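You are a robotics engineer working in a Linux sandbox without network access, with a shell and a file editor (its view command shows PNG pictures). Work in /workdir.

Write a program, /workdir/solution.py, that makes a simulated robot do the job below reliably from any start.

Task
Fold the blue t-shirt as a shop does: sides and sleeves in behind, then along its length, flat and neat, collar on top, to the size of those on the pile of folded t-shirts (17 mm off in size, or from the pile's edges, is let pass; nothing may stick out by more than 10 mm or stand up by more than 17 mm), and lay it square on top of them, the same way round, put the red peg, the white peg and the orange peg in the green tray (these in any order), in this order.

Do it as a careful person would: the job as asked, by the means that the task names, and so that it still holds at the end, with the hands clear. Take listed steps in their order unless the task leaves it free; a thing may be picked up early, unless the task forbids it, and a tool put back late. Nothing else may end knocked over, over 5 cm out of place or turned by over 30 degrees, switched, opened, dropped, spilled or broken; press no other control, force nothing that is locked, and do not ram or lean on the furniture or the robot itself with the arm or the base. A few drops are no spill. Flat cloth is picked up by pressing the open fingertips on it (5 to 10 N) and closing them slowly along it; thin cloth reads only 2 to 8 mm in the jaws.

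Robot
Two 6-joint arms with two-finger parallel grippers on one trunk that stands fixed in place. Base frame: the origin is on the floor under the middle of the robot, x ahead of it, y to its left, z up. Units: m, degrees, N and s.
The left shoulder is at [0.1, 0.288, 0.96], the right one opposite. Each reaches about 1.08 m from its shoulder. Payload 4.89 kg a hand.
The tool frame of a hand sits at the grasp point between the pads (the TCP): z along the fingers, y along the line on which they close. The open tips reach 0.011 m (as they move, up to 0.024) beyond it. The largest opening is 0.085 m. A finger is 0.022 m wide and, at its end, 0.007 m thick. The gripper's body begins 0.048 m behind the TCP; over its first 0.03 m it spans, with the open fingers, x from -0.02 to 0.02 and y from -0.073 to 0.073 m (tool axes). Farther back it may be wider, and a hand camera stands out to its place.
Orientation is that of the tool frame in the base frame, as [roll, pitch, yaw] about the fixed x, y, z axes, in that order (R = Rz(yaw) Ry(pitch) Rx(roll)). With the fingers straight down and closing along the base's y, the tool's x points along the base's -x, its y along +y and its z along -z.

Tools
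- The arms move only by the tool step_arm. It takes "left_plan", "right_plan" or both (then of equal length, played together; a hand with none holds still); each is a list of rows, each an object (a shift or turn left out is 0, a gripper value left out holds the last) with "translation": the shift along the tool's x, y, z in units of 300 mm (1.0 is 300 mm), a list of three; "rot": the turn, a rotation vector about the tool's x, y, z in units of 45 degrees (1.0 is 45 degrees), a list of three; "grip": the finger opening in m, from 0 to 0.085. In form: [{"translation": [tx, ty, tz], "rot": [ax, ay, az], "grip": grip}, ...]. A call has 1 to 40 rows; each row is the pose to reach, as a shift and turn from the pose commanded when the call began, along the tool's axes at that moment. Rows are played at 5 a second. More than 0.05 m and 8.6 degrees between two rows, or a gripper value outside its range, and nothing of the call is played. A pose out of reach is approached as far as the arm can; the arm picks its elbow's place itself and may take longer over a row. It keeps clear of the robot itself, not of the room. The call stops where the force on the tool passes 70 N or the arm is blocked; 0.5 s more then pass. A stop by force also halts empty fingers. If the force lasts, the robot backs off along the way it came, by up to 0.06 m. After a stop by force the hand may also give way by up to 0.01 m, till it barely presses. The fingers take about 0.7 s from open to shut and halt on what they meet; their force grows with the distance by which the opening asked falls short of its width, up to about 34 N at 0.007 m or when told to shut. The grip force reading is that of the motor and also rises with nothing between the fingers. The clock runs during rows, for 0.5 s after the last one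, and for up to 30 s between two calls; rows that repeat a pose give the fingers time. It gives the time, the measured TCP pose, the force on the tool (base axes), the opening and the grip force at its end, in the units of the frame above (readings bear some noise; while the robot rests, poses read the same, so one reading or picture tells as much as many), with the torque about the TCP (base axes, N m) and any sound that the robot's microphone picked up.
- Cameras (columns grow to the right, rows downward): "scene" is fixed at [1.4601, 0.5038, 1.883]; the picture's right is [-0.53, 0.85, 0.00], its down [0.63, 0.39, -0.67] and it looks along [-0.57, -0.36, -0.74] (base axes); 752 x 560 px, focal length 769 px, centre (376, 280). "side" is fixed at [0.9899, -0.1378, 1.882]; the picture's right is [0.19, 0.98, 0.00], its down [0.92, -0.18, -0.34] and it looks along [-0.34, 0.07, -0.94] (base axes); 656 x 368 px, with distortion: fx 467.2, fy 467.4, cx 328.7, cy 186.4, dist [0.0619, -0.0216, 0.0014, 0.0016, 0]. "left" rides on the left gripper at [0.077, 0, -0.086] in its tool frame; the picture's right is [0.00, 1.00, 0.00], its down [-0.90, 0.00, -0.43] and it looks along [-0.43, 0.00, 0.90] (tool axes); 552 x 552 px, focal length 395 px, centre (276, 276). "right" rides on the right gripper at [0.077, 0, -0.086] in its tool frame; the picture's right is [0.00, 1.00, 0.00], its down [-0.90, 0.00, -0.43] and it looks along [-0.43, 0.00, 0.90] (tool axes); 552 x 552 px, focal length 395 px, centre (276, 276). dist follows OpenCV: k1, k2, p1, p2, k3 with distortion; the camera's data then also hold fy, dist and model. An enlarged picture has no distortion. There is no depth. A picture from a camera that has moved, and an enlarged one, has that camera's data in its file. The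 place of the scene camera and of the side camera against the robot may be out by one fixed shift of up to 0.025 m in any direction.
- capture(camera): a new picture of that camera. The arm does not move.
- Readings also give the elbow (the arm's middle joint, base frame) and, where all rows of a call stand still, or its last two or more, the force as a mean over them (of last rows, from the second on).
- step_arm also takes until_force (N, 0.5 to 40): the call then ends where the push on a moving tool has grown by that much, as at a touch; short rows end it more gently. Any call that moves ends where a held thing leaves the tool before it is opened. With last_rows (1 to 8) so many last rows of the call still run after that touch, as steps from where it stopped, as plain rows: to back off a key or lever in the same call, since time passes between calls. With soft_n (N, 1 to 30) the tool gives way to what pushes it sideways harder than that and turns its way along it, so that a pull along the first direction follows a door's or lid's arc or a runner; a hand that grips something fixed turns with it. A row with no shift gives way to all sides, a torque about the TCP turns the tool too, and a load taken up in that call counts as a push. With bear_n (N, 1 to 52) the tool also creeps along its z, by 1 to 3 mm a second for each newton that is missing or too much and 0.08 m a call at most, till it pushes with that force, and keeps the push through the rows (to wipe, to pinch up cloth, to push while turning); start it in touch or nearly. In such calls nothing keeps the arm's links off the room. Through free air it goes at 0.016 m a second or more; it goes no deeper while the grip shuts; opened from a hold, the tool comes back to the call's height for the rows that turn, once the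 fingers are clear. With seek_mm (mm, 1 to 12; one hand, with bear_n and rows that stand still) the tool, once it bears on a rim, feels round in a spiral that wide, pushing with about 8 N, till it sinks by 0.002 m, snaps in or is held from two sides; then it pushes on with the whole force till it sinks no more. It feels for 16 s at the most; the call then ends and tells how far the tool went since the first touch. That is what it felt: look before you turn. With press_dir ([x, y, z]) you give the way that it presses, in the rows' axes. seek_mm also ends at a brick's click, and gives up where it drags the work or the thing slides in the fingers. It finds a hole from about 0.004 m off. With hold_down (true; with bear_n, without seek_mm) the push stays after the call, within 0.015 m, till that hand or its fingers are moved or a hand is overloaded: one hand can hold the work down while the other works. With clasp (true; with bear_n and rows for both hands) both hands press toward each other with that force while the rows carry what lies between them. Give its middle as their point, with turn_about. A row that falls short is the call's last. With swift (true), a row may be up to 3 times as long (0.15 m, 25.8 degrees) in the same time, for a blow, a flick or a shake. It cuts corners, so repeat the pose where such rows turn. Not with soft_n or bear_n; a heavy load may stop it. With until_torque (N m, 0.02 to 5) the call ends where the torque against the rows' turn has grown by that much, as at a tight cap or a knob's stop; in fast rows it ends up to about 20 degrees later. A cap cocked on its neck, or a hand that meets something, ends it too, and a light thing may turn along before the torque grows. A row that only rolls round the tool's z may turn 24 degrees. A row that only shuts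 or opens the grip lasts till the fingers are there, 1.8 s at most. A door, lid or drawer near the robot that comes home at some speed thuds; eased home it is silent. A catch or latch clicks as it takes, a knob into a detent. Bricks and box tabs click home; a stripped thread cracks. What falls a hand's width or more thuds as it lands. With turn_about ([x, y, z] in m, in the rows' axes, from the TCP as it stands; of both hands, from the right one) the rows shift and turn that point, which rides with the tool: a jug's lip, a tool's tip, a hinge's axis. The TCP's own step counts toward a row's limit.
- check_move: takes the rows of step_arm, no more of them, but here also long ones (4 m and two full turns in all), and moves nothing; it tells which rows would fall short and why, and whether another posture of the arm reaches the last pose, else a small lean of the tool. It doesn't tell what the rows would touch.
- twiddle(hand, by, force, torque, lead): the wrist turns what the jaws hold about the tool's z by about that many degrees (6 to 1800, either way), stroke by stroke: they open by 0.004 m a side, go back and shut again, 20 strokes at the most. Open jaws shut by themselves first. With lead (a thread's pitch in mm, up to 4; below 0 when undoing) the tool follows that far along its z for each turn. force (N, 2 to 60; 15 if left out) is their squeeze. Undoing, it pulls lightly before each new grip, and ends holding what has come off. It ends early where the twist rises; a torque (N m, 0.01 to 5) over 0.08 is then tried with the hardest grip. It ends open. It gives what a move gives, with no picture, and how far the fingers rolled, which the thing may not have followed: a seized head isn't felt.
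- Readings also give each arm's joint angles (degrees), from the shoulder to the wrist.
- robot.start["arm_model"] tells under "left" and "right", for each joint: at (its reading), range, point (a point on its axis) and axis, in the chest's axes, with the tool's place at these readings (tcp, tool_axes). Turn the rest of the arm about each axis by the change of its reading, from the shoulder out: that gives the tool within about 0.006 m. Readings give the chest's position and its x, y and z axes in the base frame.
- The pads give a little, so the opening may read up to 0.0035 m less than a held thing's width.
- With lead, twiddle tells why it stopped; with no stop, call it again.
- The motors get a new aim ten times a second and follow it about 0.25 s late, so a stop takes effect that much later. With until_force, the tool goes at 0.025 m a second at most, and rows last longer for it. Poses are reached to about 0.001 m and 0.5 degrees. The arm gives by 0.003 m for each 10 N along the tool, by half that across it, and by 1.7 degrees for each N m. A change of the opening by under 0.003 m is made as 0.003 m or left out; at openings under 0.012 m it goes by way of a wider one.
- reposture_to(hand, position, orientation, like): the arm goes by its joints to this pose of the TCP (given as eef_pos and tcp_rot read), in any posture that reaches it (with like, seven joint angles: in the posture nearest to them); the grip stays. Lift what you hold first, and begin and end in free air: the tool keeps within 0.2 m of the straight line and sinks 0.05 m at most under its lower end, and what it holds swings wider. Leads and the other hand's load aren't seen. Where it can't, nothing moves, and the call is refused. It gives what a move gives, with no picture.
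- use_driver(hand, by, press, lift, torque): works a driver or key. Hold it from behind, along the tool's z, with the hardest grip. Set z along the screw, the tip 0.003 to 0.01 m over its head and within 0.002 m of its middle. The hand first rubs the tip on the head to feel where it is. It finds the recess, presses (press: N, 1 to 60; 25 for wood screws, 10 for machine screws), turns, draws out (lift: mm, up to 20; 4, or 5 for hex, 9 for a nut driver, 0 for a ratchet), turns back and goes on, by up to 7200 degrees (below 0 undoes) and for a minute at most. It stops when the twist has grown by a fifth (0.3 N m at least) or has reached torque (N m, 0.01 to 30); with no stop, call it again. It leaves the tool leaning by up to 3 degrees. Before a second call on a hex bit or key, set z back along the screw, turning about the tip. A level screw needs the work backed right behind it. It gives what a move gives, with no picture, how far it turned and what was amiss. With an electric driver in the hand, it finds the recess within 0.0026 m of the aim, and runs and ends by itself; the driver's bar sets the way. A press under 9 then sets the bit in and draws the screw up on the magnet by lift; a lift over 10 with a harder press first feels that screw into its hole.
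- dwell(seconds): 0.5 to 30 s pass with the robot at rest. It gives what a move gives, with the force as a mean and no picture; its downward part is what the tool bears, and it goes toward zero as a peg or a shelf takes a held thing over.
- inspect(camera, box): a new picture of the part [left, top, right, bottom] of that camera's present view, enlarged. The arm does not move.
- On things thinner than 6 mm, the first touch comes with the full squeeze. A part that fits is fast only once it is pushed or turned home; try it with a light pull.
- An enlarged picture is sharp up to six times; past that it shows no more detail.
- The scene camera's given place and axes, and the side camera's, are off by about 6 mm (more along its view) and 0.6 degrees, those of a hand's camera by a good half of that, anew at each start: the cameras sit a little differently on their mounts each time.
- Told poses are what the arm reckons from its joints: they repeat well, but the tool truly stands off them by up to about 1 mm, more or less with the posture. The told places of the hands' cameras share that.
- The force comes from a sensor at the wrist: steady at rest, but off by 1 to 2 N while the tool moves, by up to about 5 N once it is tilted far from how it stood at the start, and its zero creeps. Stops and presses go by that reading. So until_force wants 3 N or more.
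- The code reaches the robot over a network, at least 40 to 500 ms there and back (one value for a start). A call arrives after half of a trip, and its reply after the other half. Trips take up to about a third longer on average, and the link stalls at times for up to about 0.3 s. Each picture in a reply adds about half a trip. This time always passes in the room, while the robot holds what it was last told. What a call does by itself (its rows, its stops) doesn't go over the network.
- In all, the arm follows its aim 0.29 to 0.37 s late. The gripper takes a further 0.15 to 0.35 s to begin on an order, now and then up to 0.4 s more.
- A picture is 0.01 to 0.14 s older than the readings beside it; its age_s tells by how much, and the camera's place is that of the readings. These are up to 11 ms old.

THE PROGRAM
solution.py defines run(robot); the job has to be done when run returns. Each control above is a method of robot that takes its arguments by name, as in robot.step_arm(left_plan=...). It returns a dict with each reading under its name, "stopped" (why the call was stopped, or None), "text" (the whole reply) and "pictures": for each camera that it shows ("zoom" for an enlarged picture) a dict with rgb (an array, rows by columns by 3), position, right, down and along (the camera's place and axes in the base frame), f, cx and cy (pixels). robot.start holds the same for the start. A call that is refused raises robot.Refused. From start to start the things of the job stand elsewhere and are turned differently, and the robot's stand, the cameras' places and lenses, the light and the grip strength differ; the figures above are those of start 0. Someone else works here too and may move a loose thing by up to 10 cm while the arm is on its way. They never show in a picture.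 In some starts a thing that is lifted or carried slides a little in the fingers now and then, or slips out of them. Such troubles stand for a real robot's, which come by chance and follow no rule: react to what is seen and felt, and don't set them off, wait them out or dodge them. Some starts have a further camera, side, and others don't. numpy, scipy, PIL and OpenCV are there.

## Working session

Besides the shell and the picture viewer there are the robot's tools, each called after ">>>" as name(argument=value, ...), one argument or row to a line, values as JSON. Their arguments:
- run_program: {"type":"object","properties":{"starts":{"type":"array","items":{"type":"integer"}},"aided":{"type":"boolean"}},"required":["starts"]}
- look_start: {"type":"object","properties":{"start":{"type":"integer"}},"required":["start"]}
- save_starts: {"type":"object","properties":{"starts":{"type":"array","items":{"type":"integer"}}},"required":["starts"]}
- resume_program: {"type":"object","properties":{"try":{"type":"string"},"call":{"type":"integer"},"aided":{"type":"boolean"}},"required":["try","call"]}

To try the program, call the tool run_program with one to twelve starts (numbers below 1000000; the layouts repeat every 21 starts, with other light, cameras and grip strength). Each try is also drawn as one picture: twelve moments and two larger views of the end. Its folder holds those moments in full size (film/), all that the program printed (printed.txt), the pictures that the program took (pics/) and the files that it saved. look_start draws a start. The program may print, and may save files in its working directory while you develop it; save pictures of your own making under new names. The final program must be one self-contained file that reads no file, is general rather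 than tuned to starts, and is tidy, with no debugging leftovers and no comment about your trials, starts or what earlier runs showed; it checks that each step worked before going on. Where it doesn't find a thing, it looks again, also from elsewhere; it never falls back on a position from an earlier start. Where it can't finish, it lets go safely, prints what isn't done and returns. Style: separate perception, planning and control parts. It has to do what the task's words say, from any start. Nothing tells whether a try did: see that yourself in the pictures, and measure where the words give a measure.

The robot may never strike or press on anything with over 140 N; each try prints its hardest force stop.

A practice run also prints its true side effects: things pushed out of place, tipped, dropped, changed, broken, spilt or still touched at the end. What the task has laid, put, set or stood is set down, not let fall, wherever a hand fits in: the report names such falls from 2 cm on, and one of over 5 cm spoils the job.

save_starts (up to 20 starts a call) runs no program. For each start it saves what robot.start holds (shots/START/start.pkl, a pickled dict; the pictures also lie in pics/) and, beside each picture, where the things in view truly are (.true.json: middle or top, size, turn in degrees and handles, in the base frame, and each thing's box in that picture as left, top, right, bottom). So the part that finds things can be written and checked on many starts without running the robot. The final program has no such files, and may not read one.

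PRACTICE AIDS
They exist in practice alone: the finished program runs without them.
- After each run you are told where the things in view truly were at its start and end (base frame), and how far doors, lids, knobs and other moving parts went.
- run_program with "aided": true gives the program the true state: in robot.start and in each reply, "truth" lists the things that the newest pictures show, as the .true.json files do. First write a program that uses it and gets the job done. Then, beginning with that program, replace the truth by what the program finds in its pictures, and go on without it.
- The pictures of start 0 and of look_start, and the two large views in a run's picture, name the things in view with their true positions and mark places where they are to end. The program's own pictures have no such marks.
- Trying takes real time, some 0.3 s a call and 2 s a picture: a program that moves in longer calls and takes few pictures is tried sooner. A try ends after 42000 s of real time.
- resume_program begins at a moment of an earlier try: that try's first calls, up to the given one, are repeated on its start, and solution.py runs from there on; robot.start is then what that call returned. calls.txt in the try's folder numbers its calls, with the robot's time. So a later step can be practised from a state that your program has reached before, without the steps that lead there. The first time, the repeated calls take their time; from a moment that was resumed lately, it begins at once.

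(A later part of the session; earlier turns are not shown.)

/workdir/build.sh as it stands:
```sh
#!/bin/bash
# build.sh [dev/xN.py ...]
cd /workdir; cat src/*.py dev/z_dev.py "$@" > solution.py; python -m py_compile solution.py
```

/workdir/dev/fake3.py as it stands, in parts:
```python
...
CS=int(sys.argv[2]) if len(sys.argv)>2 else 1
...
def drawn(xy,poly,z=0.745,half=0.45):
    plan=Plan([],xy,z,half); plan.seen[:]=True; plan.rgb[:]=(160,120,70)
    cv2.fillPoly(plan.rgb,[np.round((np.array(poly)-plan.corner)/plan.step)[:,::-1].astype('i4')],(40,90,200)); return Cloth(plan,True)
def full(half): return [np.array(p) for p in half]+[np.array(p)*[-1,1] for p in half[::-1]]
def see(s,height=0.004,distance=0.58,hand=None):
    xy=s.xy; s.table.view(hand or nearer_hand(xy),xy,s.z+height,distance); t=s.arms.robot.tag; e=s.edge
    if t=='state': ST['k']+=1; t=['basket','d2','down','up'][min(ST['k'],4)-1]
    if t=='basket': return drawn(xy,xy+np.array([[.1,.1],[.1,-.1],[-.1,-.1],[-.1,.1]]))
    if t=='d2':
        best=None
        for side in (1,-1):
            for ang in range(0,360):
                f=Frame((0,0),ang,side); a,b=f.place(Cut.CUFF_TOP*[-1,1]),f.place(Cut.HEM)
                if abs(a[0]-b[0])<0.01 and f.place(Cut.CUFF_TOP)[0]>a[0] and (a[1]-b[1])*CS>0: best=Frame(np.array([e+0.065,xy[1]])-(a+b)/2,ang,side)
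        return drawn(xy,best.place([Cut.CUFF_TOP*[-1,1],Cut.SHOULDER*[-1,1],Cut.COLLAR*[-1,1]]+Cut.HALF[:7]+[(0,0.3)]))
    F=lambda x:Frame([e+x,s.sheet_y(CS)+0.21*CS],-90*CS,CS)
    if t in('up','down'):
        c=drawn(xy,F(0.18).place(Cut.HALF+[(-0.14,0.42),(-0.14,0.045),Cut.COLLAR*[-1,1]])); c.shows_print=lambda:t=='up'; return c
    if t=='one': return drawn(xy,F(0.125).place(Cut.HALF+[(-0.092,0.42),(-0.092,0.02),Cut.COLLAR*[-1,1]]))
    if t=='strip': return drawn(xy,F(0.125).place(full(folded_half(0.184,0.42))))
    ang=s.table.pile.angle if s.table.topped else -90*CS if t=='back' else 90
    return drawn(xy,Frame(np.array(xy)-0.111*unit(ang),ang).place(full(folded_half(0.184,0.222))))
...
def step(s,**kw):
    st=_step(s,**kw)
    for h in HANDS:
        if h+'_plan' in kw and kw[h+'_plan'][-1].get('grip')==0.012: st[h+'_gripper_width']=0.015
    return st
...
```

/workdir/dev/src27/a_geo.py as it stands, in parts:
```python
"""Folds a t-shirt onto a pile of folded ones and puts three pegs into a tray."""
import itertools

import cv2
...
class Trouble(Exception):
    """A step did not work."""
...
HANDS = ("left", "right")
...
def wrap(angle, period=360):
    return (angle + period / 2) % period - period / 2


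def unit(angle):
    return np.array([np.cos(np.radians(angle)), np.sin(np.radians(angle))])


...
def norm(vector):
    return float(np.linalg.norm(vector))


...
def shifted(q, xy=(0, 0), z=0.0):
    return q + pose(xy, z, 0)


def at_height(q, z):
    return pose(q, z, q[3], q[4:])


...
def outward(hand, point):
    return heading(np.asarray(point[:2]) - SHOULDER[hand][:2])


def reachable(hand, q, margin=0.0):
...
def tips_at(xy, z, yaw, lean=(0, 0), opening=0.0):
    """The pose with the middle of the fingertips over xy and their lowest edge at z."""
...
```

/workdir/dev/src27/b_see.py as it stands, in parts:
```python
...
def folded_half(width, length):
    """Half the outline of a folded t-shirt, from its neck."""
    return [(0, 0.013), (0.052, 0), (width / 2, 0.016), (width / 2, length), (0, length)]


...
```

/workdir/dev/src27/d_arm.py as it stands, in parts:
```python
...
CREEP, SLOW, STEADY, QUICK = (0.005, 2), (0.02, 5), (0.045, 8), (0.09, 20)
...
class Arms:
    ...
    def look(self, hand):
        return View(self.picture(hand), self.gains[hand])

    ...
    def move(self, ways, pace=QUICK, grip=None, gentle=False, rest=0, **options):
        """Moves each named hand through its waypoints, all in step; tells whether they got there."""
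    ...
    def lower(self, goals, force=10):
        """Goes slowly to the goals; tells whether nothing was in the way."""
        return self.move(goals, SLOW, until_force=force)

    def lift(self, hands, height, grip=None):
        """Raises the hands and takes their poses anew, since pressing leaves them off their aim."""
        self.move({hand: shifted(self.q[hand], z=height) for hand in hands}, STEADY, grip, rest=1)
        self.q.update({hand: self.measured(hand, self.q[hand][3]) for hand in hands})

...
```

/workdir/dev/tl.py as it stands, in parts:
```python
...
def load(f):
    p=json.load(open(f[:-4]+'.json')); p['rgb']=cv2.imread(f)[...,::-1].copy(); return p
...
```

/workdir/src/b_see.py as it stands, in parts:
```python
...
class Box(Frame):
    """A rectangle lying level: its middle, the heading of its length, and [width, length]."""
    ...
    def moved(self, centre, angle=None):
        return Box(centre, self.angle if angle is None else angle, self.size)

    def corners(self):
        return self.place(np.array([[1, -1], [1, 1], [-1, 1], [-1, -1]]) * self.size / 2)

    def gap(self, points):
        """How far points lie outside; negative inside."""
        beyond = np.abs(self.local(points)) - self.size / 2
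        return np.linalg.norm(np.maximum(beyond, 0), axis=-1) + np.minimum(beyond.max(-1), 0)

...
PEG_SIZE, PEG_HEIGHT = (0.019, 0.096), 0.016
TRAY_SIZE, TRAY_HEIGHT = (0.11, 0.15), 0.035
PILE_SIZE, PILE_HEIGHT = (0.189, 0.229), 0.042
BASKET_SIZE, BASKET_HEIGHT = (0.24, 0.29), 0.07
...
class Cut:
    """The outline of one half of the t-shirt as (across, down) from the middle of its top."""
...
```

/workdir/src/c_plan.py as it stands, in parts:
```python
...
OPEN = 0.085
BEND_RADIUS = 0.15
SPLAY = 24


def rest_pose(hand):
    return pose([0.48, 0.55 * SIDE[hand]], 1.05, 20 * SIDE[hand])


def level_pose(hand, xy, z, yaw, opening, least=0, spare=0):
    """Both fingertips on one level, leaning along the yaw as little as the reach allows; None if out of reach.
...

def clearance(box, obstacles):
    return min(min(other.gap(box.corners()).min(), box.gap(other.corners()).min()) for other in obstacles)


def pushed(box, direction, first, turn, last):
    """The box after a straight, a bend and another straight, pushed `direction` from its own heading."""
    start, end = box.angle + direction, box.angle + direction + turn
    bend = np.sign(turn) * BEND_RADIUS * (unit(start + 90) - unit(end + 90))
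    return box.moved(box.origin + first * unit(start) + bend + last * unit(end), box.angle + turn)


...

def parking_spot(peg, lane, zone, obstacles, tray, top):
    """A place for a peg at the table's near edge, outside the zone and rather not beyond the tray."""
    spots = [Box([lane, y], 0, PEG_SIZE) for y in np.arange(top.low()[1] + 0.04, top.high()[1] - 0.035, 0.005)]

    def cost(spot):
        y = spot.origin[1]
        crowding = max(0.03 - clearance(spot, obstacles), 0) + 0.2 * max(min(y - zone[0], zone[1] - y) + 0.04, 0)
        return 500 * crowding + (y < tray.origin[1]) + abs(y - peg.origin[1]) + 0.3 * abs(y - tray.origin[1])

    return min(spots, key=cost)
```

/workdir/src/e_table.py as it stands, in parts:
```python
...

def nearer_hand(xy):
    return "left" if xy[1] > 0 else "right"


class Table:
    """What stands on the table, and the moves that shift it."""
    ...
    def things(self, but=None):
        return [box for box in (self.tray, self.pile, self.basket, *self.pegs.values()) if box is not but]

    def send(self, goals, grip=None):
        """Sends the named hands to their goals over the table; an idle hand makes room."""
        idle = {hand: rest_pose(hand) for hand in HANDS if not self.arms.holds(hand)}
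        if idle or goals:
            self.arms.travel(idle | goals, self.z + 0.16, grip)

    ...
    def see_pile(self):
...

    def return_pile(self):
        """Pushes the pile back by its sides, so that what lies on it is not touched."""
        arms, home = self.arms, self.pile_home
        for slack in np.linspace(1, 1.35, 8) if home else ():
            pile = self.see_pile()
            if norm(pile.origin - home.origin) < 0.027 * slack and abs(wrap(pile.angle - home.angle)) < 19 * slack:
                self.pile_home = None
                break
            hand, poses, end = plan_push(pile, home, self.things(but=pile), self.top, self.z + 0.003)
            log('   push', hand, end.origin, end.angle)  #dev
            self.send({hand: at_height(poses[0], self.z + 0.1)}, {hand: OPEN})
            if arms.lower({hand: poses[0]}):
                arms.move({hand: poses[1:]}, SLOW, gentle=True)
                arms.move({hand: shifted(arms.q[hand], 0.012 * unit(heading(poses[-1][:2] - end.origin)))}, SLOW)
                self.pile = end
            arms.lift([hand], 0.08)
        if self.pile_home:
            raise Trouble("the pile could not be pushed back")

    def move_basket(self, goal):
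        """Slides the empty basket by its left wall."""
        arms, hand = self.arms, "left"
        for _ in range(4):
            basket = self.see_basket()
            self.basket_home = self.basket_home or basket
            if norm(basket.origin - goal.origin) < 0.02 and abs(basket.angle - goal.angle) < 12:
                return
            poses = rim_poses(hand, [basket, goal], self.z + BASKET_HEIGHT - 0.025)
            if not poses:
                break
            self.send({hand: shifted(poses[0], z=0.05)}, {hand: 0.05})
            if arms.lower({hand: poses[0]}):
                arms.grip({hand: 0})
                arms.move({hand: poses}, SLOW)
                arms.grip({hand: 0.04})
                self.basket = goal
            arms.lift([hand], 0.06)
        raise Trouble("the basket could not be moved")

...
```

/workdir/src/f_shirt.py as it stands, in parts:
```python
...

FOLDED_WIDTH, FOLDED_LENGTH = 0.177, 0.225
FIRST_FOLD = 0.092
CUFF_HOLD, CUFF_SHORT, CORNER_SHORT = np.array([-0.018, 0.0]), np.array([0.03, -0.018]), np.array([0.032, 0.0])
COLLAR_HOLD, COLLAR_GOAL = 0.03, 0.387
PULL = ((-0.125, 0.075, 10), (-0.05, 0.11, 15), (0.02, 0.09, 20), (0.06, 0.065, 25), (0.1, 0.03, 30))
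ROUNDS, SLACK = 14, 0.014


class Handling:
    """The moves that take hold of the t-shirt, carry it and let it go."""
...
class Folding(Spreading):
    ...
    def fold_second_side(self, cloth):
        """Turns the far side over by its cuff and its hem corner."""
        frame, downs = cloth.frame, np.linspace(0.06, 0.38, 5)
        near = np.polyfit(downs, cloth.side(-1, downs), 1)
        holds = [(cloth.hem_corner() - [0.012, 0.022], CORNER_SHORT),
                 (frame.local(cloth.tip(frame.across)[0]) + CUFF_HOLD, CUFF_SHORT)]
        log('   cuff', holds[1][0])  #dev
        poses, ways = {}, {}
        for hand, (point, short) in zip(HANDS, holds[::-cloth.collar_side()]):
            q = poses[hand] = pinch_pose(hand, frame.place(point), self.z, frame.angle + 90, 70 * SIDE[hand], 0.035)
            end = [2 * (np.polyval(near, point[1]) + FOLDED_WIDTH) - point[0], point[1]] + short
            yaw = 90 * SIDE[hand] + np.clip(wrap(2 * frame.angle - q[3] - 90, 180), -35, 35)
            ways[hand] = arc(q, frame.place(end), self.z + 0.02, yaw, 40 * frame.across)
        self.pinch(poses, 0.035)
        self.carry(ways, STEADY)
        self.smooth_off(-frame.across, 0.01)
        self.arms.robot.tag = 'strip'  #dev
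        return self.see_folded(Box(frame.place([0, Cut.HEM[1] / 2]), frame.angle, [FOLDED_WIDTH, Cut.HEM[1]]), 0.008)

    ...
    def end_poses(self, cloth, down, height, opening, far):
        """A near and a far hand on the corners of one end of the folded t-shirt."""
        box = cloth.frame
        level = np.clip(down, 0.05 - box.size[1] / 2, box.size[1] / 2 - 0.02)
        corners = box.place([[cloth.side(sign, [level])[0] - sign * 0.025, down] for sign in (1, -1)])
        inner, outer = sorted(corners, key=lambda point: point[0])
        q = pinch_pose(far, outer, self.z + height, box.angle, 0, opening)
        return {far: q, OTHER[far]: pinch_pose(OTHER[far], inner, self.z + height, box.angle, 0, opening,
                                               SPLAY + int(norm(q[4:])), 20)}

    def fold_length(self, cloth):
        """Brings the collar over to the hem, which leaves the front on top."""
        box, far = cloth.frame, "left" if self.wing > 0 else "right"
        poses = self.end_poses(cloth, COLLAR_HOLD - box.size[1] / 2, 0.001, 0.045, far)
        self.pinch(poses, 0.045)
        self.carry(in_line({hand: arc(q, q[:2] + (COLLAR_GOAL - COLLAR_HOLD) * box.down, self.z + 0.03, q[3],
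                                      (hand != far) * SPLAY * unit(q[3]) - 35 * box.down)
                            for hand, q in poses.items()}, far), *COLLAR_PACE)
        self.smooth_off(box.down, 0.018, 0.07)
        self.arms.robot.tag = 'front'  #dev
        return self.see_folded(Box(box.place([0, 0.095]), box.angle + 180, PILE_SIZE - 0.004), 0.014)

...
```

```bash
cd /workdir && python - <<'EOF'
p='src/c_plan.py'; s=open(p).read()
a=s.index('def pushed('); b=s.index('def parking_spot')
s=s[:a]+'''def push_pose(box, way, obstacles, z, lead=0.0):
    """Open fingertips that lean on the trailing face of a box; None if they do not fit in or the hand does not reach.

    A way of pushing is a hand, the direction from the box's own heading, and 180 if the hand faces backwards.
    """
    hand, direction, flip = way
    ahead = box.angle + direction
    place = box.origin - (box.size[int(direction % 180 == 0)] / 2 + 0.011 + lead) * unit(ahead)
    if clearance(Box(place, ahead, (0.1, 0.022)), obstacles) < 0.008:
        return None
    yaw = outward(hand, place) + wrap(ahead + flip - outward(hand, place))
    return level_pose(hand, place, z, yaw, OPEN, -10 if flip else 10)


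def plan_push(start, home, slack, obstacles, top, z):
    """The first of the fewest pushes that bring a box home: its way and its route; None if there are none.

    This is a best-first search in short straight and bent steps.
    """
    margin, order = min(0.016, clearance(start, obstacles) - 0.002), itertools.count()
    queue, seen = [(0.0, next(order), 0.0, [(None, start)], False)], set()
    while queue and len(seen) < 12000:
        _, _, cost, steps, finished = heapq.heappop(queue)
        way, box = steps[-1]
        if finished:
            return steps[1][0], [start] + [box for _, box in itertools.takewhile(lambda step: step[0] == steps[1][0], steps[1:])]
        cell = (way, *np.round(box.origin / 0.014), round(box.angle / PUSH_TURN))
        if cell in seen:
            continue
        seen.add(cell)
        if way and (clearance(box, obstacles) < margin or top.gap(box.origin) > -0.09
                    or push_pose(box, way, obstacles, z) is None):
            continue
        off, askew = norm(box.origin - home.origin), abs(wrap(box.angle - home.angle))
        if way and off < slack and askew < 600 * slack:
            heapq.heappush(queue, (cost + 8 * off + 0.008 * askew, next(order), cost, steps, True))
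        for hand, direction in itertools.product(HANDS, (0, 90, 180, 270)):
            other = (hand, direction, 180 * int(abs(wrap(box.angle + direction - outward(hand, box.origin))) > 120))
            if way and way[:2] == other[:2]:
                other = way
            elif hand != nearer_hand(box.origin) or push_pose(box, other, obstacles, z, 0.02) is None:
                continue
            for turn in (0, PUSH_TURN, -PUSH_TURN):
                after = box.moved(box.origin + PUSH_STEP * unit(box.angle + direction + turn / 2), box.angle + turn)
                spent = cost + PUSH_STEP * (1.15 if turn else 1) + 0.2 * (other != way)
                left = max(norm(after.origin - home.origin), PUSH_STEP * abs(wrap(after.angle - home.angle)) / PUSH_TURN)
                heapq.heappush(queue, (spent + 1.8 * left, next(order), spent, steps + [(other, after)], False))
    return None


'''+s[b:]
s=s.replace("BEND_RADIUS = 0.15\n","PUSH_STEP, PUSH_TURN = 0.02, 7.5\n")
s=s.replace('''def rest_pose(hand):''','''def nearer_hand(xy):
    return "left" if xy[1] > 0 else "right"


def rest_pose(hand):''')
open(p,'w').write(s)
p='src/a_geo.py'; s=open(p).read()
s=s.replace("import itertools\n","import heapq\nimport itertools\n")
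open(p,'w').write(s)
p='src/e_table.py'; s=open(p).read()
s=s.replace('''def nearer_hand(xy):
    return "left" if xy[1] > 0 else "right"


''','')
a=s.index('    def return_pile'); b=s.index('    def move_basket')
s=s[:a]+'''    def return_pile(self):
        """Pushes the pile back by its sides, so that what lies on it is not touched."""
        arms, home, z = self.arms, self.pile_home, self.z + 0.003
        for slack in np.linspace(0.028, 0.042, 10) if home else ():
            pile = self.see_pile()
            if norm(pile.origin - home.origin) < slack and abs(wrap(pile.angle - home.angle)) < 650 * slack:
                self.pile_home = None
                return
            obstacles = self.things(but=pile)
            way, route = plan_push(pile, home, slack - 0.004, obstacles, self.top, z) or (None, None)
            log('   push', way, route and (route[-1].origin, route[-1].angle))  #dev
            if way:
                hand, before = way[0], push_pose(pile, way, obstacles, z, 0.02)
                self.send({hand: at_height(before, self.z + 0.1)}, {hand: OPEN})
                if arms.lower({hand: before}):
                    arms.move({hand: [push_pose(box, way, obstacles, z) for box in route[1:]]}, SLOW, gentle=True)
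                    arms.move({hand: shifted(arms.q[hand], -0.012 * unit(route[-1].angle + way[1]))}, SLOW)
                    self.pile = route[-1]
                arms.lift([hand], 0.08)
        if self.pile_home:
            raise Trouble("the pile could not be pushed back")

'''+s[b:]
open(p,'w').write(s)
p='src/f_shirt.py'; s=open(p).read()
s=s.replace("COLLAR_HOLD, COLLAR_GOAL = 0.03, 0.387","COLLAR_HOLD, COLLAR_GOAL = 0.042, 0.395")
s=s.replace("FOLDED_WIDTH, FOLDED_LENGTH = 0.177, 0.225","FOLDED_WIDTH, FOLDED_LENGTH, STRIP_LENGTH = 0.177, 0.225, 0.43")
s=s.replace("[FOLDED_WIDTH, Cut.HEM[1]]), 0.008)","[FOLDED_WIDTH, STRIP_LENGTH]), 0.008)")
s=s.replace("np.clip(down, 0.05 - box.size[1] / 2","np.clip(down, 0.06 - box.size[1] / 2")
s=s.replace("\n\nROUNDS, SLACK = 14, 0.014\n","\n",0)
open(p,'w').write(s)
EOF
grep -n "ROUNDS" src/*.py; cat > dev/t_push.py <<'EOF'
"""offline test of the push planner with noise"""
exec(open('/workdir/dev/tl.py').read())
def log(*a): pass
def truth(n): return json.load(open(glob.glob(f'/workdir/runs/01[45]_start{n}')[0]+'/all.json'))
def one(arg):
    n,seed=arg; rng=np.random.default_rng(seed*100+n)
    T=truth(n); tx,ty=T['peg dish']['top'][:2]; edge=tx-0.1
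    yaw=lambda k:T[k].get('yaw',T[k].get('yaw_deg',0))
    top=Box([tx+0.25,ty+0.3875],90,[0.7,1.325]); tray=Box([tx,ty],90,TRAY_SIZE)
    home=Box(T['folded red t-shirt']['centre'],(yaw('folded red t-shirt')+270)%360,PILE_SIZE)
    if seed>1: home=home.moved(home.origin+rng.uniform(-.02,.02,2),180+rng.uniform(-33,33))
    obs=[tray,Box([edge+0.565,min(ty+0.8+0.15,max(ty+.8,.35),ty+.94)],0,BASKET_SIZE)]+[Box([edge+.07,y],0,PEG_SIZE) for y in (-.39,-.44,-.49) if y>ty+0.11]
    pile=Box([edge+0.13,max(ty+.075+.295,-.05)-.15],268,PILE_SIZE); out=f'{n:2d} home {home.origin-[tx,ty]} {home.angle:.0f} tx{tx}:'; t0=time.time()
    for slack in np.linspace(0.028,0.042,10):
        off,ask=norm(pile.origin-home.origin),wrap(pile.angle-home.angle)
        if off<slack and abs(ask)<650*slack: return out+f' OK {off:.3f} {ask:.0f} t{time.time()-t0:.0f}'
        r=plan_push(pile,home,slack-.004,obs,top,0.743)
        if not r: out+=' none'; continue
        way,route=r; k=min(1,len(route)/12); e=route[-1]
        out+=f' {way[0][0]}{way[1]}{"f" if way[2] else ""}x{len(route)-1}'
        pile=e.moved(e.origin+rng.normal(0,.003+.007*k,2),e.angle+rng.normal(0,1+2*k))
    return out+f' FAIL {off:.3f} {ask:.0f} t{time.time()-t0:.0f}'
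if __name__=='__main__':
    from multiprocessing import Pool
    for r in Pool(2).imap(one,[(n,s) for s in eval(sys.argv[1]) for n in range(20)]): print(r,flush=True)
EOF
time timeout 550 python dev/t_push.py "[0]"
```

```text
src/f_shirt.py:12:ROUNDS, SLACK = 14, 0.014
src/f_shirt.py:404:        for _ in range(ROUNDS):
 0 home [0.295 0.112] 163 tx0.73: r90x16 r270x1 r180x4 OK 0.021 1 t7
 1 home [0.256 0.118] 196 tx0.68: r90x28 OK 0.018 -2 t4
 2 home [ 0.238 -0.033] 164 tx0.73: r90x19 OK 0.012 13 t3
 3 home [0.255 0.031] 210 tx0.73: r90x17 none none OK 0.031 -1 t13
 4 home [0.275 0.122] 197 tx0.68: l90x13 r180x2 OK 0.010 1 t4
 5 home [0.251 0.087] 167 tx0.68: r90x27 OK 0.013 3 t2
 6 home [ 0.327 -0.002] 159 tx0.68: r90x32 r180x2 OK 0.023 -2 t6
 7 home [0.222 0.038] 185 tx0.73: r90x26 OK 0.007 -0 t3
 8 home [0.236 0.004] 151 tx0.68: r90x31 r270x1 OK 0.023 0 t4
 9 home [0.244 0.076] 159 tx0.68: r90x16 r270x1 r180x1 OK 0.023 -2 t3
10 home [0.245 0.102] 167 tx0.68: r90x15 r270x3 OK 0.010 1 t3
11 home [0.24 0.05] 208 tx0.73: r90x14 OK 0.019 4 t1
12 home [0.208 0.124] 181 tx0.68: r90x27 OK 0.017 -1 t2
13 home [0.216 0.028] 187 tx0.68: r90x34 none none none none none none none none none FAIL 0.046 1 t81
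14 home [ 0.281 -0.018] 185 tx0.68: r90x35 OK 0.009 -4 t5
15 home [ 0.229 -0.009] 164 tx0.68: r90x31 OK 0.010 0 t5
16 home [0.229 0.056] 213 tx0.68: r90x33 OK 0.017 6 t8
17 home [ 0.321 -0.042] 177 tx0.68: r90x25 OK 0.007 7 t3
18 home [ 0.237 -0.04 ] 205 tx0.68: r90x19 OK 0.013 -2 t2
19 home [0.256 0.091] 153 tx0.68: r90x31 r180x2 OK 0.011 -6 t12
real	1m47.804s
user	2m49.149s
sys	0m0.150s
```

```bash
cd /workdir && python - <<'EOF'
p='src/c_plan.py'; s=open(p).read()
s=s.replace('''            return steps[1][0], [start] + [box for _, box in itertools.takewhile(lambda step: step[0] == steps[1][0], steps[1:])]
''','''            route = [box for _, box in itertools.takewhile(lambda step: step[0] == steps[1][0], steps[1:])]
            return steps[1][0], route[:-7] if len(route) > 15 else route
''')
s=s.replace('''    This is a best-first search in short straight and bent steps.
''','''    This is a best-first search in short straight and bent steps. A long push ends early, for another look.
''')
open(p,'w').write(s)
p='src/e_table.py'; s=open(p).read()
s=s.replace("for box in route[1:]]}","for box in route]}")
open(p,'w').write(s)
p='dev/t_push.py'; s=open(p).read()
s=s.replace("len(route)-1","len(route)").replace("if not r: out+=' none'","if not r: out+=f' none{pile.origin-home.origin}{ask:.0f}'")
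open(p,'w').write(s)
EOF
time timeout 570 python dev/t_push.py "[0,1,2,3]"
```

```text
 0 home [0.295 0.112] 163 tx0.73: r90x9 r90x7 r180x4 OK 0.015 1 t6
 1 home [0.256 0.118] 196 tx0.68: r90x21 r90x7 OK 0.015 -1 t4
 2 home [ 0.238 -0.033] 164 tx0.73: r90x12 r90x8 OK 0.022 15 t3
 3 home [0.255 0.031] 210 tx0.73: r90x10 none[-0.028  0.12 ]7 none[-0.028  0.12 ]7 none[-0.028  0.12 ]7 none[-0.028  0.12 ]7 none[-0.028  0.12 ]7 none[-0.028  0.12 ]7 none[-0.028  0.12 ]7 none[-0.028  0.12 ]7 none[-0.028  0.12 ]7 FAIL 0.123 7 t146
 4 home [0.275 0.122] 197 tx0.68: l90x13 r180x2 OK 0.011 1 t4
 5 home [0.251 0.087] 167 tx0.68: r90x20 r90x6 OK 0.015 3 t3
 6 home [ 0.327 -0.002] 159 tx0.68: r90x25 none[-0.026  0.169]19 none[-0.026  0.169]19 none[-0.026  0.169]19 none[-0.026  0.169]19 none[-0.026  0.169]19 none[-0.026  0.169]19 none[-0.026  0.169]19 none[-0.026  0.169]19 none[-0.026  0.169]19 FAIL 0.170 19 t34
 7 home [0.222 0.038] 185 tx0.73: r90x19 r90x7 OK 0.009 -2 t3
 8 home [0.236 0.004] 151 tx0.68: r90x24 r90x8 r270x3 OK 0.005 1 t6
 9 home [0.244 0.076] 159 tx0.68: r90x9 r90x9 OK 0.028 14 t4
10 home [0.245 0.102] 167 tx0.68: r90x15 r270x3 OK 0.009 1 t3
11 home [0.24 0.05] 208 tx0.73: r90x14 OK 0.019 4 t1
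12 home [0.208 0.124] 181 tx0.68: r90x20 r90x8 OK 0.016 -4 t3
13 home [0.216 0.028] 187 tx0.68: r90x27 none[0.046 0.113]-6 none[0.046 0.113]-6 none[0.046 0.113]-6 none[0.046 0.113]-6 none[0.046 0.113]-6 none[0.046 0.113]-6 none[0.046 0.113]-6 none[0.046 0.113]-6 none[0.046 0.113]-6 FAIL 0.122 -6 t179
14 home [ 0.281 -0.018] 185 tx0.68: r90x28 none[-0.001  0.135]-12 none[-0.001  0.135]-12 none[-0.001  0.135]-12 none[-0.001  0.135]-12 none[-0.001  0.135]-12 none[-0.001  0.135]-12 none[-0.001  0.135]-12 r180x1 r90x6 FAIL 0.133 -3 t72
15 home [ 0.229 -0.009] 164 tx0.68: r90x24 r90x7 OK 0.012 2 t5
16 home [0.229 0.056] 213 tx0.68: r90x26 r90x8 OK 0.015 -3 t8
17 home [ 0.321 -0.042] 177 tx0.68: r90x18 r180x1 r90x7 OK 0.012 14 t6
18 home [ 0.237 -0.04 ] 205 tx0.68: r90x12 r90x6 OK 0.024 -1 t2
19 home [0.256 0.091] 153 tx0.68: r90x24 r90x7 r180x3 OK 0.007 2 t15
 0 home [0.295 0.112] 163 tx0.73: r90x9 r90x8 r180x3 OK 0.006 6 t6
 1 home [0.256 0.118] 196 tx0.68: r90x21 r90x6 OK 0.014 -0 t4
 2 home [ 0.238 -0.033] 164 tx0.73: r90x12 none[-0.018  0.172]32 none[-0.018  0.172]32 none[-0.018  0.172]32 none[-0.018  0.172]32 none[-0.018  0.172]32 none[-0.018  0.172]32 none[-0.018  0.172]32 none[-0.018  0.172]32 none[-0.018  0.172]32 FAIL 0.173 32 t252
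 3 home [0.255 0.031] 210 tx0.73: r90x10 r90x7 OK 0.020 -11 t2
 4 home [0.275 0.122] 197 tx0.68: l90x13 OK 0.018 9 t4
 5 home [0.251 0.087] 167 tx0.68: r90x20 r90x8 OK 0.010 4 t3
 6 home [ 0.327 -0.002] 159 tx0.68: r90x25 none[-0.027  0.154]28 none[-0.027  0.154]28 none[-0.027  0.154]28 none[-0.027  0.154]28 none[-0.027  0.154]28 r90x7 OK 0.025 25 t82
 7 home [0.222 0.038] 185 tx0.73: r90x19 r90x6 none[ 0.03  -0.017]2 none[ 0.03  -0.017]2 none[ 0.03  -0.017]2 OK 0.035 2 t29
 8 home [0.236 0.004] 151 tx0.68: r90x24 none[0.029 0.136]33 none[0.029 0.136]33 none[0.029 0.136]33 r90x7 OK 0.010 20 t135
 9 home [0.244 0.076] 159 tx0.68: r90x9 r90x8 OK 0.029 5 t3
10 home [0.245 0.102] 167 tx0.68: r90x15 r270x3 OK 0.008 -0 t3
11 home [0.24 0.05] 208 tx0.73: r90x14 OK 0.018 0 t1
12 home [0.208 0.124] 181 tx0.68: r90x20 r90x8 OK 0.014 0 t3
real	9m30.013s
user	0m0.580s
sys	0m0.081s
```

```bash
cd /workdir && python - <<'EOF'
p='src/c_plan.py'; s=open(p).read()
a=s.index('def push_pose('); b=s.index('def parking_spot')
s=s[:a]+'''def push_pose(box, way, obstacles, z, lead=0.0):
    """Open fingertips that lean on the trailing face of a box; None if they do not fit in or the hand does not reach.

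    A way of pushing is a hand, the direction from the box's own heading, and 180 if the hand faces backwards.
    """
    hand, direction, flip = way
    ahead = box.angle + direction
    place = box.origin - (box.size[int(direction % 180 == 0)] / 2 + 0.011 + lead) * unit(ahead)
    if clearance(Box(place, ahead, (0.1, 0.022)), obstacles) > 0.006:
        away = outward(hand, place)
        yaw, aside = away + wrap(ahead + flip - away), np.sign(wrap(away - ahead)) * unit(ahead + 90)
        for tilt, lean in itertools.product((0, 5, 10), (10, 18, 26) if abs(wrap(away - ahead)) < 85 else (8,)):
            q = tips_at(place, z, yaw, lean * unit(ahead) + tilt * aside, OPEN)
            if reachable(hand, q, 0.003):
                return q
    return None


def plan_push(start, home, slack, obstacles, top, z):
    """The first of the fewest pushes that bring a box home: its way and its route; None if there are none.

    This is a best-first search in short straight and bent steps. A long push ends early, for another look.
    """
    margin, order = min(0.016, clearance(start, obstacles) - 0.002), itertools.count()
    queue, seen = [(0.0, next(order), 0.0, [(None, start)], False)], set()
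    while queue and len(seen) < 8000:
        _, _, cost, steps, finished = heapq.heappop(queue)
        way, box = steps[-1]
        if finished:
            route = [box for _, box in itertools.takewhile(lambda step: step[0] == steps[1][0], steps[1:])]
            return steps[1][0], route[:-8] if len(route) > 16 else route
        cell = (way, *np.round(box.origin / 0.012), round(box.angle / PUSH_TURN))
        if cell in seen:
            continue
        seen.add(cell)
        if way:
            q = push_pose(box, way, obstacles, z)
            if q is None or clearance(box, obstacles) < margin or top.gap(box.origin) > -0.09:
                continue
            cost += 0.002 * abs(q[4:] @ unit(q[3] + 90))
            off, askew = box.origin - home.origin, abs(wrap(box.angle - home.angle))
            if norm(off) < slack and askew < 600 * slack:
                heapq.heappush(queue, (cost + 8 * norm(off) + 0.008 * askew, next(order), cost, steps, True))
        for direction in (0, 90, 180, 270):
            hand = nearer_hand(box.origin)
            other = (hand, direction, 180 * int(abs(wrap(box.angle + direction - outward(hand, box.origin))) > 120))
            if way and way[1] == direction:
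                other = way
            elif push_pose(box, other, obstacles, z, PUSH_LEAD) is None:
                continue
            for turn in (0, PUSH_TURN, -PUSH_TURN):
                after = box.moved(box.origin + PUSH_STEP * unit(box.angle + direction + turn / 2), box.angle + turn)
                spent = cost + PUSH_STEP * (1.15 if turn else 1) + 0.15 * (other != way)
                left = max(norm(after.origin - home.origin), PUSH_STEP * abs(wrap(after.angle - home.angle)) / PUSH_TURN)
                heapq.heappush(queue, (spent + 2.2 * left, next(order), spent, steps + [(other, after)], False))
    return None


'''+s[b:]
s=s.replace("PUSH_STEP, PUSH_TURN = 0.02, 7.5","PUSH_STEP, PUSH_TURN, PUSH_LEAD = 0.02, 7.5, 0.018")
s=s.replace('''def clearance(box, obstacles):
    return min(min(other.gap(box.corners()).min(), box.gap(other.corners()).min()) for other in obstacles)
''','''def clearance(box, obstacles):
    """The least gap between a box and the obstacles, up to 0.05 m."""
    near = [other for other in obstacles if norm(other.origin - box.origin) < (norm(other.size) + norm(box.size)) / 2 + 0.05]
    return min([0.05] + [min(other.gap(box.corners()).min(), box.gap(other.corners()).min()) for other in near])
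''')
open(p,'w').write(s)
p='src/e_table.py'; s=open(p).read()
s=s.replace("push_pose(pile, way, obstacles, z, 0.02)","push_pose(pile, way, obstacles, z, PUSH_LEAD)").replace("self.pile_home, self.z + 0.003","self.pile_home, self.z + 0.002")
open(p,'w').write(s)
p='dev/t_push.py'; s=open(p).read()
s=s.replace("if not r: out+=f' none{pile.origin-home.origin}{ask:.0f}'; continue","if not r:\n            out+=' none' if out.endswith(('none',')')) else f' none({pile.origin-home.origin}{ask:.0f})'\n            if off>0.05: break\n            continue").replace("0.743","0.742")
open(p,'w').write(s)
EOF
time timeout 570 python dev/t_push.py "[0,1,2,3,4]" > tmp/push.txt; grep -c OK tmp/push.txt; grep -E "none|FAIL" tmp/push.txt; head -20 tmp/push.txt
```

```text
91
13 home [0.216 0.028] 187 tx0.68: r90x29 none([0.069 0.112]-21) FAIL 0.131 -21 t14
 8 home [0.236 0.004] 151 tx0.68: r90x25 none([0.09 0.16]26) FAIL 0.183 26 t11
13 home [0.216 0.028] 187 tx0.68: r90x29 r90x3 r90x5 none([ 0.035 -0.   ]-7) none OK 0.035 -7 t30
 5 home [0.267 0.076] 201 tx0.68: r90x22 r270x1 none([0.035 0.182]-31) FAIL 0.185 -31 t14
12 home [0.211 0.116] 179 tx0.68: r90x22 r90x8 r90x2 r90x1 none([ 0.046 -0.062]-4) FAIL 0.077 -4 t23
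16 home [0.246 0.065] 170 tx0.68: r90x27 none([0.057 0.156]3) FAIL 0.166 3 t14
19 home [0.264 0.083] 201 tx0.68: r90x26 none([0.048 0.148]-31) FAIL 0.156 -31 t15
13 home [0.221 0.027] 198 tx0.68: r90x29 r270x6 r90x12 none([ 0.038 -0.004]4) none none none OK 0.038 4 t41
14 home [ 0.298 -0.009] 197 tx0.68: r90x29 none([0.028 0.157]-18) FAIL 0.160 -18 t9
17 home [ 0.338 -0.054] 212 tx0.68: r90x19 none([-0.011  0.173]-15) FAIL 0.173 -15 t9
19 home [0.244 0.106] 166 tx0.68: r90x25 none([0.054 0.135]10) FAIL 0.145 10 t13
 0 home [0.295 0.112] 163 tx0.73: r90x10 r90x8 r180x2 OK 0.008 2 t1
 1 home [0.256 0.118] 196 tx0.68: r90x22 r90x8 OK 0.021 -1 t2
 2 home [ 0.238 -0.033] 164 tx0.73: r90x13 r90x7 OK 0.024 8 t1
 3 home [0.255 0.031] 210 tx0.73: r90x10 r90x6 OK 0.014 -9 t1
 4 home [0.275 0.122] 197 tx0.68: l90x14 OK 0.012 16 t0
 5 home [0.251 0.087] 167 tx0.68: r90x21 r90x7 OK 0.017 3 t1
 6 home [ 0.327 -0.002] 159 tx0.68: r90x26 r270x2 r90x11 OK 0.022 14 t9
 7 home [0.222 0.038] 185 tx0.73: r90x19 r90x8 OK 0.010 -3 t2
 8 home [0.236 0.004] 151 tx0.68: r90x25 r90x8 OK 0.026 -0 t1
 9 home [0.244 0.076] 159 tx0.68: r90x9 r90x8 OK 0.015 6 t0
10 home [0.245 0.102] 167 tx0.68: r90x15 r270x4 OK 0.003 1 t1
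11 home [0.24 0.05] 208 tx0.73: r90x15 r90x1 OK 0.022 -4 t0
12 home [0.208 0.124] 181 tx0.68: r90x22 r90x8 OK 0.023 -4 t1
13 home [0.216 0.028] 187 tx0.68: r90x29 none([0.069 0.112]-21) FAIL 0.131 -21 t14
14 home [ 0.281 -0.018] 185 tx0.68: r90x29 r90x7 OK 0.010 -2 t3
15 home [ 0.229 -0.009] 164 tx0.68: r90x26 r90x7 OK 0.012 2 t1
16 home [0.229 0.056] 213 tx0.68: r90x27 r90x9 OK 0.017 -10 t3
17 home [ 0.321 -0.042] 177 tx0.68: r90x18 r90x9 OK 0.022 -1 t2
18 home [ 0.237 -0.04 ] 205 tx0.68: r90x12 r90x7 OK 0.028 -0 t1
19 home [0.256 0.091] 153 tx0.68: r90x25 r90x9 OK 0.012 8 t2
real	2m53.896s
user	5m43.554s
sys	0m0.233s
```

```bash
cd /workdir && python - <<'EOF'
p='src/c_plan.py'; s=open(p).read()
s=s.replace("cost += 0.002 * abs(q[4:] @ unit(q[3] + 90))","cost += 0.003 * abs(q[4:] @ unit(q[3] + 90)) + max(box.origin[0] - home.origin[0], 0)")
s=s.replace("itertools.product((0, 5, 10), (10, 18, 26)","itertools.product((0, 5, 10, 15), (10, 18, 26)")
s=s.replace("spent + 2.2 * left","spent + 1.6 * left")
open(p,'w').write(s)
EOF
time timeout 570 python dev/t_push.py "[0,1,2,3,4]" > tmp/push.txt; grep -c OK tmp/push.txt; grep -E "none|FAIL" tmp/push.txt; head -20 tmp/push.txt
```

```text
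99
13 home [0.198 0.027] 149 tx0.68: none([-0.168  0.563]119) FAIL 0.587 119 t10
 0 home [0.295 0.112] 163 tx0.73: r90x9 r90x8 r180x3 OK 0.007 1 t4
 1 home [0.256 0.118] 196 tx0.68: r90x20 r90x8 OK 0.019 -1 t0
 2 home [ 0.238 -0.033] 164 tx0.73: r90x12 r90x8 OK 0.021 0 t1
 3 home [0.255 0.031] 210 tx0.73: r90x9 r90x7 OK 0.013 -1 t1
 4 home [0.275 0.122] 197 tx0.68: l90x14 OK 0.012 16 t1
 5 home [0.251 0.087] 167 tx0.68: r90x19 r90x7 OK 0.015 3 t0
 6 home [ 0.327 -0.002] 159 tx0.68: r90x23 r90x9 r180x3 OK 0.017 0 t9
 7 home [0.222 0.038] 185 tx0.73: r90x17 r90x8 OK 0.013 -3 t0
 8 home [0.236 0.004] 151 tx0.68: r90x23 r90x9 r270x3 OK 0.003 1 t4
 9 home [0.244 0.076] 159 tx0.68: r90x9 r90x8 OK 0.010 14 t1
10 home [0.245 0.102] 167 tx0.68: r90x15 r270x4 OK 0.005 -6 t2
11 home [0.24 0.05] 208 tx0.73: r90x15 OK 0.015 4 t0
12 home [0.208 0.124] 181 tx0.68: r90x18 r90x8 OK 0.024 -4 t0
13 home [0.216 0.028] 187 tx0.68: r90x25 r90x7 OK 0.012 2 t0
14 home [ 0.281 -0.018] 185 tx0.68: r90x27 r90x7 OK 0.020 6 t0
15 home [ 0.229 -0.009] 164 tx0.68: r90x23 r90x7 OK 0.027 2 t0
16 home [0.229 0.056] 213 tx0.68: r90x25 r90x8 OK 0.018 -3 t0
17 home [ 0.321 -0.042] 177 tx0.68: r90x18 r90x8 OK 0.019 -1 t4
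18 home [ 0.237 -0.04 ] 205 tx0.68: r90x11 r90x7 OK 0.022 -1 t0
19 home [0.256 0.091] 153 tx0.68: r90x24 r90x8 OK 0.011 0 t6
real	1m27.165s
user	2m48.056s
sys	0m0.289s
```

```bash
cd /workdir && python - <<'EOF'
p='src/c_plan.py'; s=open(p).read()
s=s.replace("margin, order = min(0.016, clearance(start, obstacles) - 0.002), itertools.count()","margin, order = min(0.018, clearance(start, obstacles), clearance(home, obstacles)) - 0.002, itertools.count()")
open(p,'w').write(s)
p='dev/fake3.py'; s=open(p).read()
s=s.replace("    if t=='strip': return drawn(xy,F(0.125).place(full(folded_half(0.184,0.42))))","    if t=='strip': return drawn(xy,F(0.125).place(full(folded_half(0.18,0.43))))")
s=s.replace("ang=s.table.pile.angle if s.table.topped else -90*CS if t=='back' else 90","ang=s.table.pile.angle if s.table.topped else 90*CS if t=='front' else 270")
s=s.replace("def full(half)","def folded_half(w,l): return [(0,0.013),(0.052,0),(w/2,0.016),(w/2,l),(0,l)]\nG['relief']=lambda v,b,z:(b.place([[0.05,0.05],[0,0],[0,0.01]]),np.array([0.05,0.02,0.02]))\ndef full(half)")
open(p,'w').write(s)
EOF
cat dev/lay.py; ./build.sh; (python dev/fake3.py "[0,4,11,13,16,6,2,7,18,19]" 1 > tmp/f1.txt 2>&1 &  python dev/fake3.py "[0,4,11,13,1,3,9,10,8,17]" -1 > tmp/f2.txt 2>&1; wait); cat tmp/f1.txt tmp/f2.txt | grep -vE '^  pile|push' | cut -c1-170
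```

```text
PEGS={0: [0.733, 0.391], 1: [0.669, 0.201], 2: [0.734, 0.434], 3: [0.719, 0.449], 4: [0.693, 0.719], 5: [0.692, 0.247], 6: [0.654, 0.245], 7: [0.707, 0.324], 8: [0.651, 0.222], 9: [0.675, 0.413], 10: [0.681, 0.488], 11: [0.715, 0.6], 12: [0.742, 0.236], 13: [0.694, 0.081], 14: [0.676, 0.232], 15: [0.697, 0.258], 16: [0.667, 0.075], 17: [0.654, 0.402], 18: [0.645, 0.436], 19: [0.671, 0.146]}
def layout(a):
    c=np.array(a.robot.truth['red peg']['centre'][:2]); return min(PEGS,key=lambda i:np.linalg.norm(c-PEGS[i]))
Traceback (most recent call last):
  File "<string>", line 1696, in run
  File "<string>", line 1662, in fold
  File "<string>", line 1586, in fold_length
TypeError: unsupported operand type(s) for -: 'tuple' and 'float'
Traceback (most recent call last):
  File "<string>", line 1696, in run
  File "<string>", line 1662, in fold
  File "<string>", line 1586, in fold_length
TypeError: unsupported operand type(s) for -: 'tuple' and 'float'
Traceback (most recent call last):
  File "<string>", line 1696, in run
  File "<string>", line 1662, in fold
  File "<string>", line 1586, in fold_length
TypeError: unsupported operand type(s) for -: 'tuple' and 'float'
Traceback (most recent call last):
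  File "<string>", line 1696, in run
  File "<string>", line 1662, in fold
  File "<string>", line 1586, in fold_length
TypeError: unsupported operand type(s) for -: 'tuple' and 'float'
Traceback (most recent call last):
  File "<string>", line 1696, in run
  File "<string>", line 1662, in fold
  File "<string>", line 1586, in fold_length
TypeError: unsupported operand type(s) for -: 'tuple' and 'float'
Traceback (most recent call last):
  File "<string>", line 1696, in run
  File "<string>", line 1662, in fold
  File "<string>", line 1586, in fold_length
TypeError: unsupported operand type(s) for -: 'tuple' and 'float'
Traceback (most recent call last):
  File "<string>", line 1696, in run
  File "<string>", line 1662, in fold
  File "<string>", line 1586, in fold_length
TypeError: unsupported operand type(s) for -: 'tuple' and 'float'
Traceback (most recent call last):
  File "<string>", line 1696, in run
  File "<string>", line 1662, in fold
  File "<string>", line 1586, in fold_length
TypeError: unsupported operand type(s) for -: 'tuple' and 'float'
Traceback (most recent call last):
  File "<string>", line 1696, in run
  File "<string>", line 1662, in fold
  File "<string>", line 1586, in fold_length
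TypeError: unsupported operand type(s) for -: 'tuple' and 'float'
Traceback (most recent call last):
  File "<string>", line 1696, in run
  File "<string>", line 1662, in fold
  File "<string>", line 1586, in fold_length
TypeError: unsupported operand type(s) for -: 'tuple' and 'float'
layout 0
   park [0.7   0.445]   park [ 0.7  -0.38]   pinch off left -10 [0.968 0.052] 0
   pinch off left 5 [0.979 0.162] 0
  clock 242 calls 141 cpu 3
layout 4
   park [0.65  0.495]  clock 233 calls 133 cpu 3
layout 11
   park [0.7   0.465]   pinch off left 5 [0.979 0.177] 0
  clock 213 calls 120 cpu 3
layout 13
   park [ 0.65 -0.39]   park [ 0.65 -0.44]   park [ 0.65 -0.49]   pinch off left -10 [ 0.918 -0.038] 0
  clock 266 calls 155 cpu 3
layout 16
   park [ 0.65 -0.39]   park [ 0.65 -0.44]   park [ 0.65 -0.49]   pinch off left -10 [ 0.918 -0.038] 0
  clock 262 calls 150 cpu 3
layout 6
   park [ 0.65 -0.39]   park [ 0.65 -0.44]   park [ 0.65 -0.49]  clock 263 calls 150 cpu 3
layout 2
   park [0.7   0.525]   park [ 0.7   -0.555]   pinch off left -10 [0.968 0.052] 0
   pinch off left 5 [0.979 0.162] 0
  clock 244 calls 141 cpu 3
layout 7
   park [ 0.7  -0.39]   park [ 0.7  -0.44]   park [ 0.7  -0.49]   pinch off left -10 [0.968 0.052] 0
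   pinch off left 25 [ 0.979 -0.018] 0
  clock 273 calls 158 cpu 3
layout 18
   park [0.65 0.5 ]   park [0.65 0.55]  clock 241 calls 141 cpu 3
layout 19
   park [ 0.65 -0.39]   park [ 0.65 -0.44]   park [ 0.65 -0.49]   pinch off left -10 [ 0.918 -0.038] 0
  clock 261 calls 150 cpu 3
Traceback (most recent call last):
  File "<string>", line 1696, in run
  File "<string>", line 1662, in fold
  File "<string>", line 1586, in fold_length
TypeError: unsupported operand type(s) for -: 'tuple' and 'float'
Traceback (most recent call last):
  File "<string>", line 1696, in run
  File "<string>", line 1662, in fold
  File "<string>", line 1586, in fold_length
TypeError: unsupported operand type(s) for -: 'tuple' and 'float'
Traceback (most recent call last):
  File "<string>", line 1696, in run
  File "<string>", line 1662, in fold
  File "<string>", line 1586, in fold_length
TypeError: unsupported operand type(s) for -: 'tuple' and 'float'
Traceback (most recent call last):
  File "<string>", line 1696, in run
  File "<string>", line 1662, in fold
  File "<string>", line 1586, in fold_length
TypeError: unsupported operand type(s) for -: 'tuple' and 'float'
Traceback (most recent call last):
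  File "<string>", line 1696, in run
  File "<string>", line 1662, in fold
  File "<string>", line 1586, in fold_length
TypeError: unsupported operand type(s) for -: 'tuple' and 'float'
Traceback (most recent call last):
  File "<string>", line 1696, in run
  File "<string>", line 1662, in fold
  File "<string>", line 1586, in fold_length
TypeError: unsupported operand type(s) for -: 'tuple' and 'float'
Traceback (most recent call last):
  File "<string>", line 1696, in run
  File "<string>", line 1662, in fold
  File "<string>", line 1586, in fold_length
TypeError: unsupported operand type(s) for -: 'tuple' and 'float'
Traceback (most recent call last):
  File "<string>", line 1696, in run
  File "<string>", line 1662, in fold
  File "<string>", line 1586, in fold_length
TypeError: unsupported operand type(s) for -: 'tuple' and 'float'
Traceback (most recent call last):
  File "<string>", line 1696, in run
  File "<string>", line 1662, in fold
  File "<string>", line 1586, in fold_length
TypeError: unsupported operand type(s) for -: 'tuple' and 'float'
Traceback (most recent call last):
  File "<string>", line 1696, in run
  File "<string>", line 1662, in fold
  File "<string>", line 1586, in fold_length
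TypeError: unsupported operand type(s) for -: 'tuple' and 'float'
layout 0
   park [0.7   0.445]   park [ 0.7  -0.38]   pinch off right 70 [0.966 0.074] 0
   at ['run', 'fold', 'spread', 'lay_by_side', 'pinch_pose']
TROUBLE a part of the t-shirt lies out of reach
   pinch off right -60 [ 0.994 -0.005] 0
   pinch off right -25 [0.979 0.018] 0
  clock 213 calls 124 cpu 4
layout 4
   park [0.65  0.495]   pinch off right 75 [0.916 0.189] 0
   pinch off right -70 [0.988 0.044] 0
   pinch off right -40 [0.943 0.02 ] 0
   pinch off right -5 [0.929 0.043] 0
  clock 234 calls 133 cpu 3
layout 11
   park [0.7   0.465]   at ['run', 'fold', 'spread', 'lay_by_side', 'pinch_pose']
TROUBLE a part of the t-shirt lies out of reach
   at ['run', 'fold', 'spread', 'lay_by_side', 'pinch_pose']
TROUBLE a part of the t-shirt lies out of reach
   pinch off right -60 [ 0.994 -0.005] 0
   pinch off right -25 [0.979 0.017] 0
  clock 199 calls 112 cpu 3
layout 13
   park [ 0.65 -0.39]   park [ 0.65 -0.44]   park [ 0.65 -0.49]   pinch off right 15 [ 0.988 -0.161] 0
  clock 265 calls 155 cpu 3
layout 1
   park [ 0.65 -0.39]   park [ 0.65 -0.44]   park [ 0.65 -0.49]   pinch off right 10 [0.916 0.034] 0
   pinch off right 15 [ 0.988 -0.161] 0
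  clock 260 calls 150 cpu 3
layout 3
   park [0.7   0.505]   pinch off right 70 [0.966 0.074] 0
   at ['run', 'fold', 'spread', 'lay_by_side', 'pinch_pose']
TROUBLE a part of the t-shirt lies out of reach
   pinch off right -60 [ 0.994 -0.005] 0
   pinch off right -25 [0.979 0.018] 0
  clock 200 calls 115 cpu 3
layout 9
   park [0.65 0.41]   park [0.65 0.46]   park [0.65 0.51]   pinch off right 25 [0.916 0.074] 0
   pinch off right -60 [0.988 0.019] 0
   pinch off right 30 [ 0.943 -0.005] 0
  clock 256 calls 150 cpu 3
layout 10
   park [0.65 0.39]   park [0.65 0.58]   pinch off right 25 [0.916 0.074] 0
   pinch off right -60 [0.988 0.019] 0
   pinch off right 30 [ 0.943 -0.005] 0
  clock 235 calls 137 cpu 3
layout 8
   park [ 0.65 -0.39]   park [ 0.65 -0.44]   park [ 0.65 -0.49]   pinch off right 25 [0.916 0.074] 0
   pinch off right 15 [ 0.988 -0.161] 0
  clock 260 calls 150 cpu 3
layout 17
   park [0.65 0.46]   park [0.65 0.51]   pinch off right 25 [0.916 0.074] 0
   pinch off right -60 [0.988 0.019] 0
   pinch off right 30 [ 0.943 -0.005] 0
  clock 243 calls 141 cpu 3
```

```bash
cd /workdir && sed -i 's/box.angle + 180, PILE_SIZE - 0.004), 0.014)/box.angle + 180, PACKET_SIZE), 0.014)/; s/^FIRST_FOLD = 0.092/FIRST_FOLD, PACKET_SIZE = 0.092, (0.184, 0.224)/' src/f_shirt.py && ./build.sh; (python dev/fake3.py "[0,4,11,13,16,6,2,7,18,19]" 1 > tmp/f1.txt 2>&1 &  python dev/fake3.py "[0,4,11,13,1,3,9,10,8,17]" -1 > tmp/f2.txt 2>&1; wait); cat tmp/f1.txt tmp/f2.txt | grep -vE '^  pile|push|park' | cut -c1-170
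```

```text
layout 0
   pinch off left 5 [0.979 0.162] 0
  clock 534 calls 301 cpu 11
layout 4
  clock 474 calls 255 cpu 5
layout 11
  clock 449 calls 242 cpu 5
layout 13
  clock 530 calls 293 cpu 5
layout 16
  clock 527 calls 288 cpu 5
layout 6
  clock 535 calls 294 cpu 13
layout 2
   pinch off left 5 [0.979 0.162] 0
  clock 528 calls 295 cpu 5
layout 7
   pinch off left 25 [ 0.979 -0.018] 0
  clock 529 calls 295 cpu 5
layout 18
  clock 536 calls 304 cpu 5
layout 19
  clock 525 calls 288 cpu 9
layout 0
   at ['run', 'fold', 'spread', 'lay_by_side', 'pinch_pose']
TROUBLE a part of the t-shirt lies out of reach
   pinch off right -60 [ 0.994 -0.005] 0
   pinch off right -25 [0.979 0.018] 0
  clock 498 calls 284 cpu 11
layout 4
   pinch off right -70 [0.988 0.044] 0
   pinch off right -40 [0.943 0.02 ] 0
   pinch off right -5 [0.929 0.043] 0
  clock 468 calls 255 cpu 5
layout 11
TROUBLE a part of the t-shirt lies out of reach
   at ['run', 'fold', 'spread', 'lay_by_side', 'pinch_pose']
TROUBLE a part of the t-shirt lies out of reach
   pinch off right -60 [ 0.994 -0.005] 0
   pinch off right -25 [0.979 0.017] 0
  clock 426 calls 234 cpu 5
layout 13
  clock 521 calls 293 cpu 5
layout 1
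   pinch off right 15 [ 0.988 -0.161] 0
  clock 510 calls 288 cpu 5
layout 3
   at ['run', 'fold', 'spread', 'lay_by_side', 'pinch_pose']
TROUBLE a part of the t-shirt lies out of reach
   pinch off right -60 [ 0.994 -0.005] 0
   pinch off right -25 [0.979 0.018] 0
  clock 485 calls 278 cpu 5
layout 9
   pinch off right -60 [0.988 0.019] 0
   pinch off right 30 [ 0.943 -0.005] 0
  clock 545 calls 313 cpu 5
layout 10
   pinch off right -60 [0.988 0.019] 0
   pinch off right 30 [ 0.943 -0.005] 0
  clock 510 calls 292 cpu 6
layout 8
   pinch off right 15 [ 0.988 -0.161] 0
  clock 512 calls 288 cpu 10
layout 17
   pinch off right -60 [0.988 0.019] 0
   pinch off right 30 [ 0.943 -0.005] 0
  clock 535 calls 304 cpu 10
```

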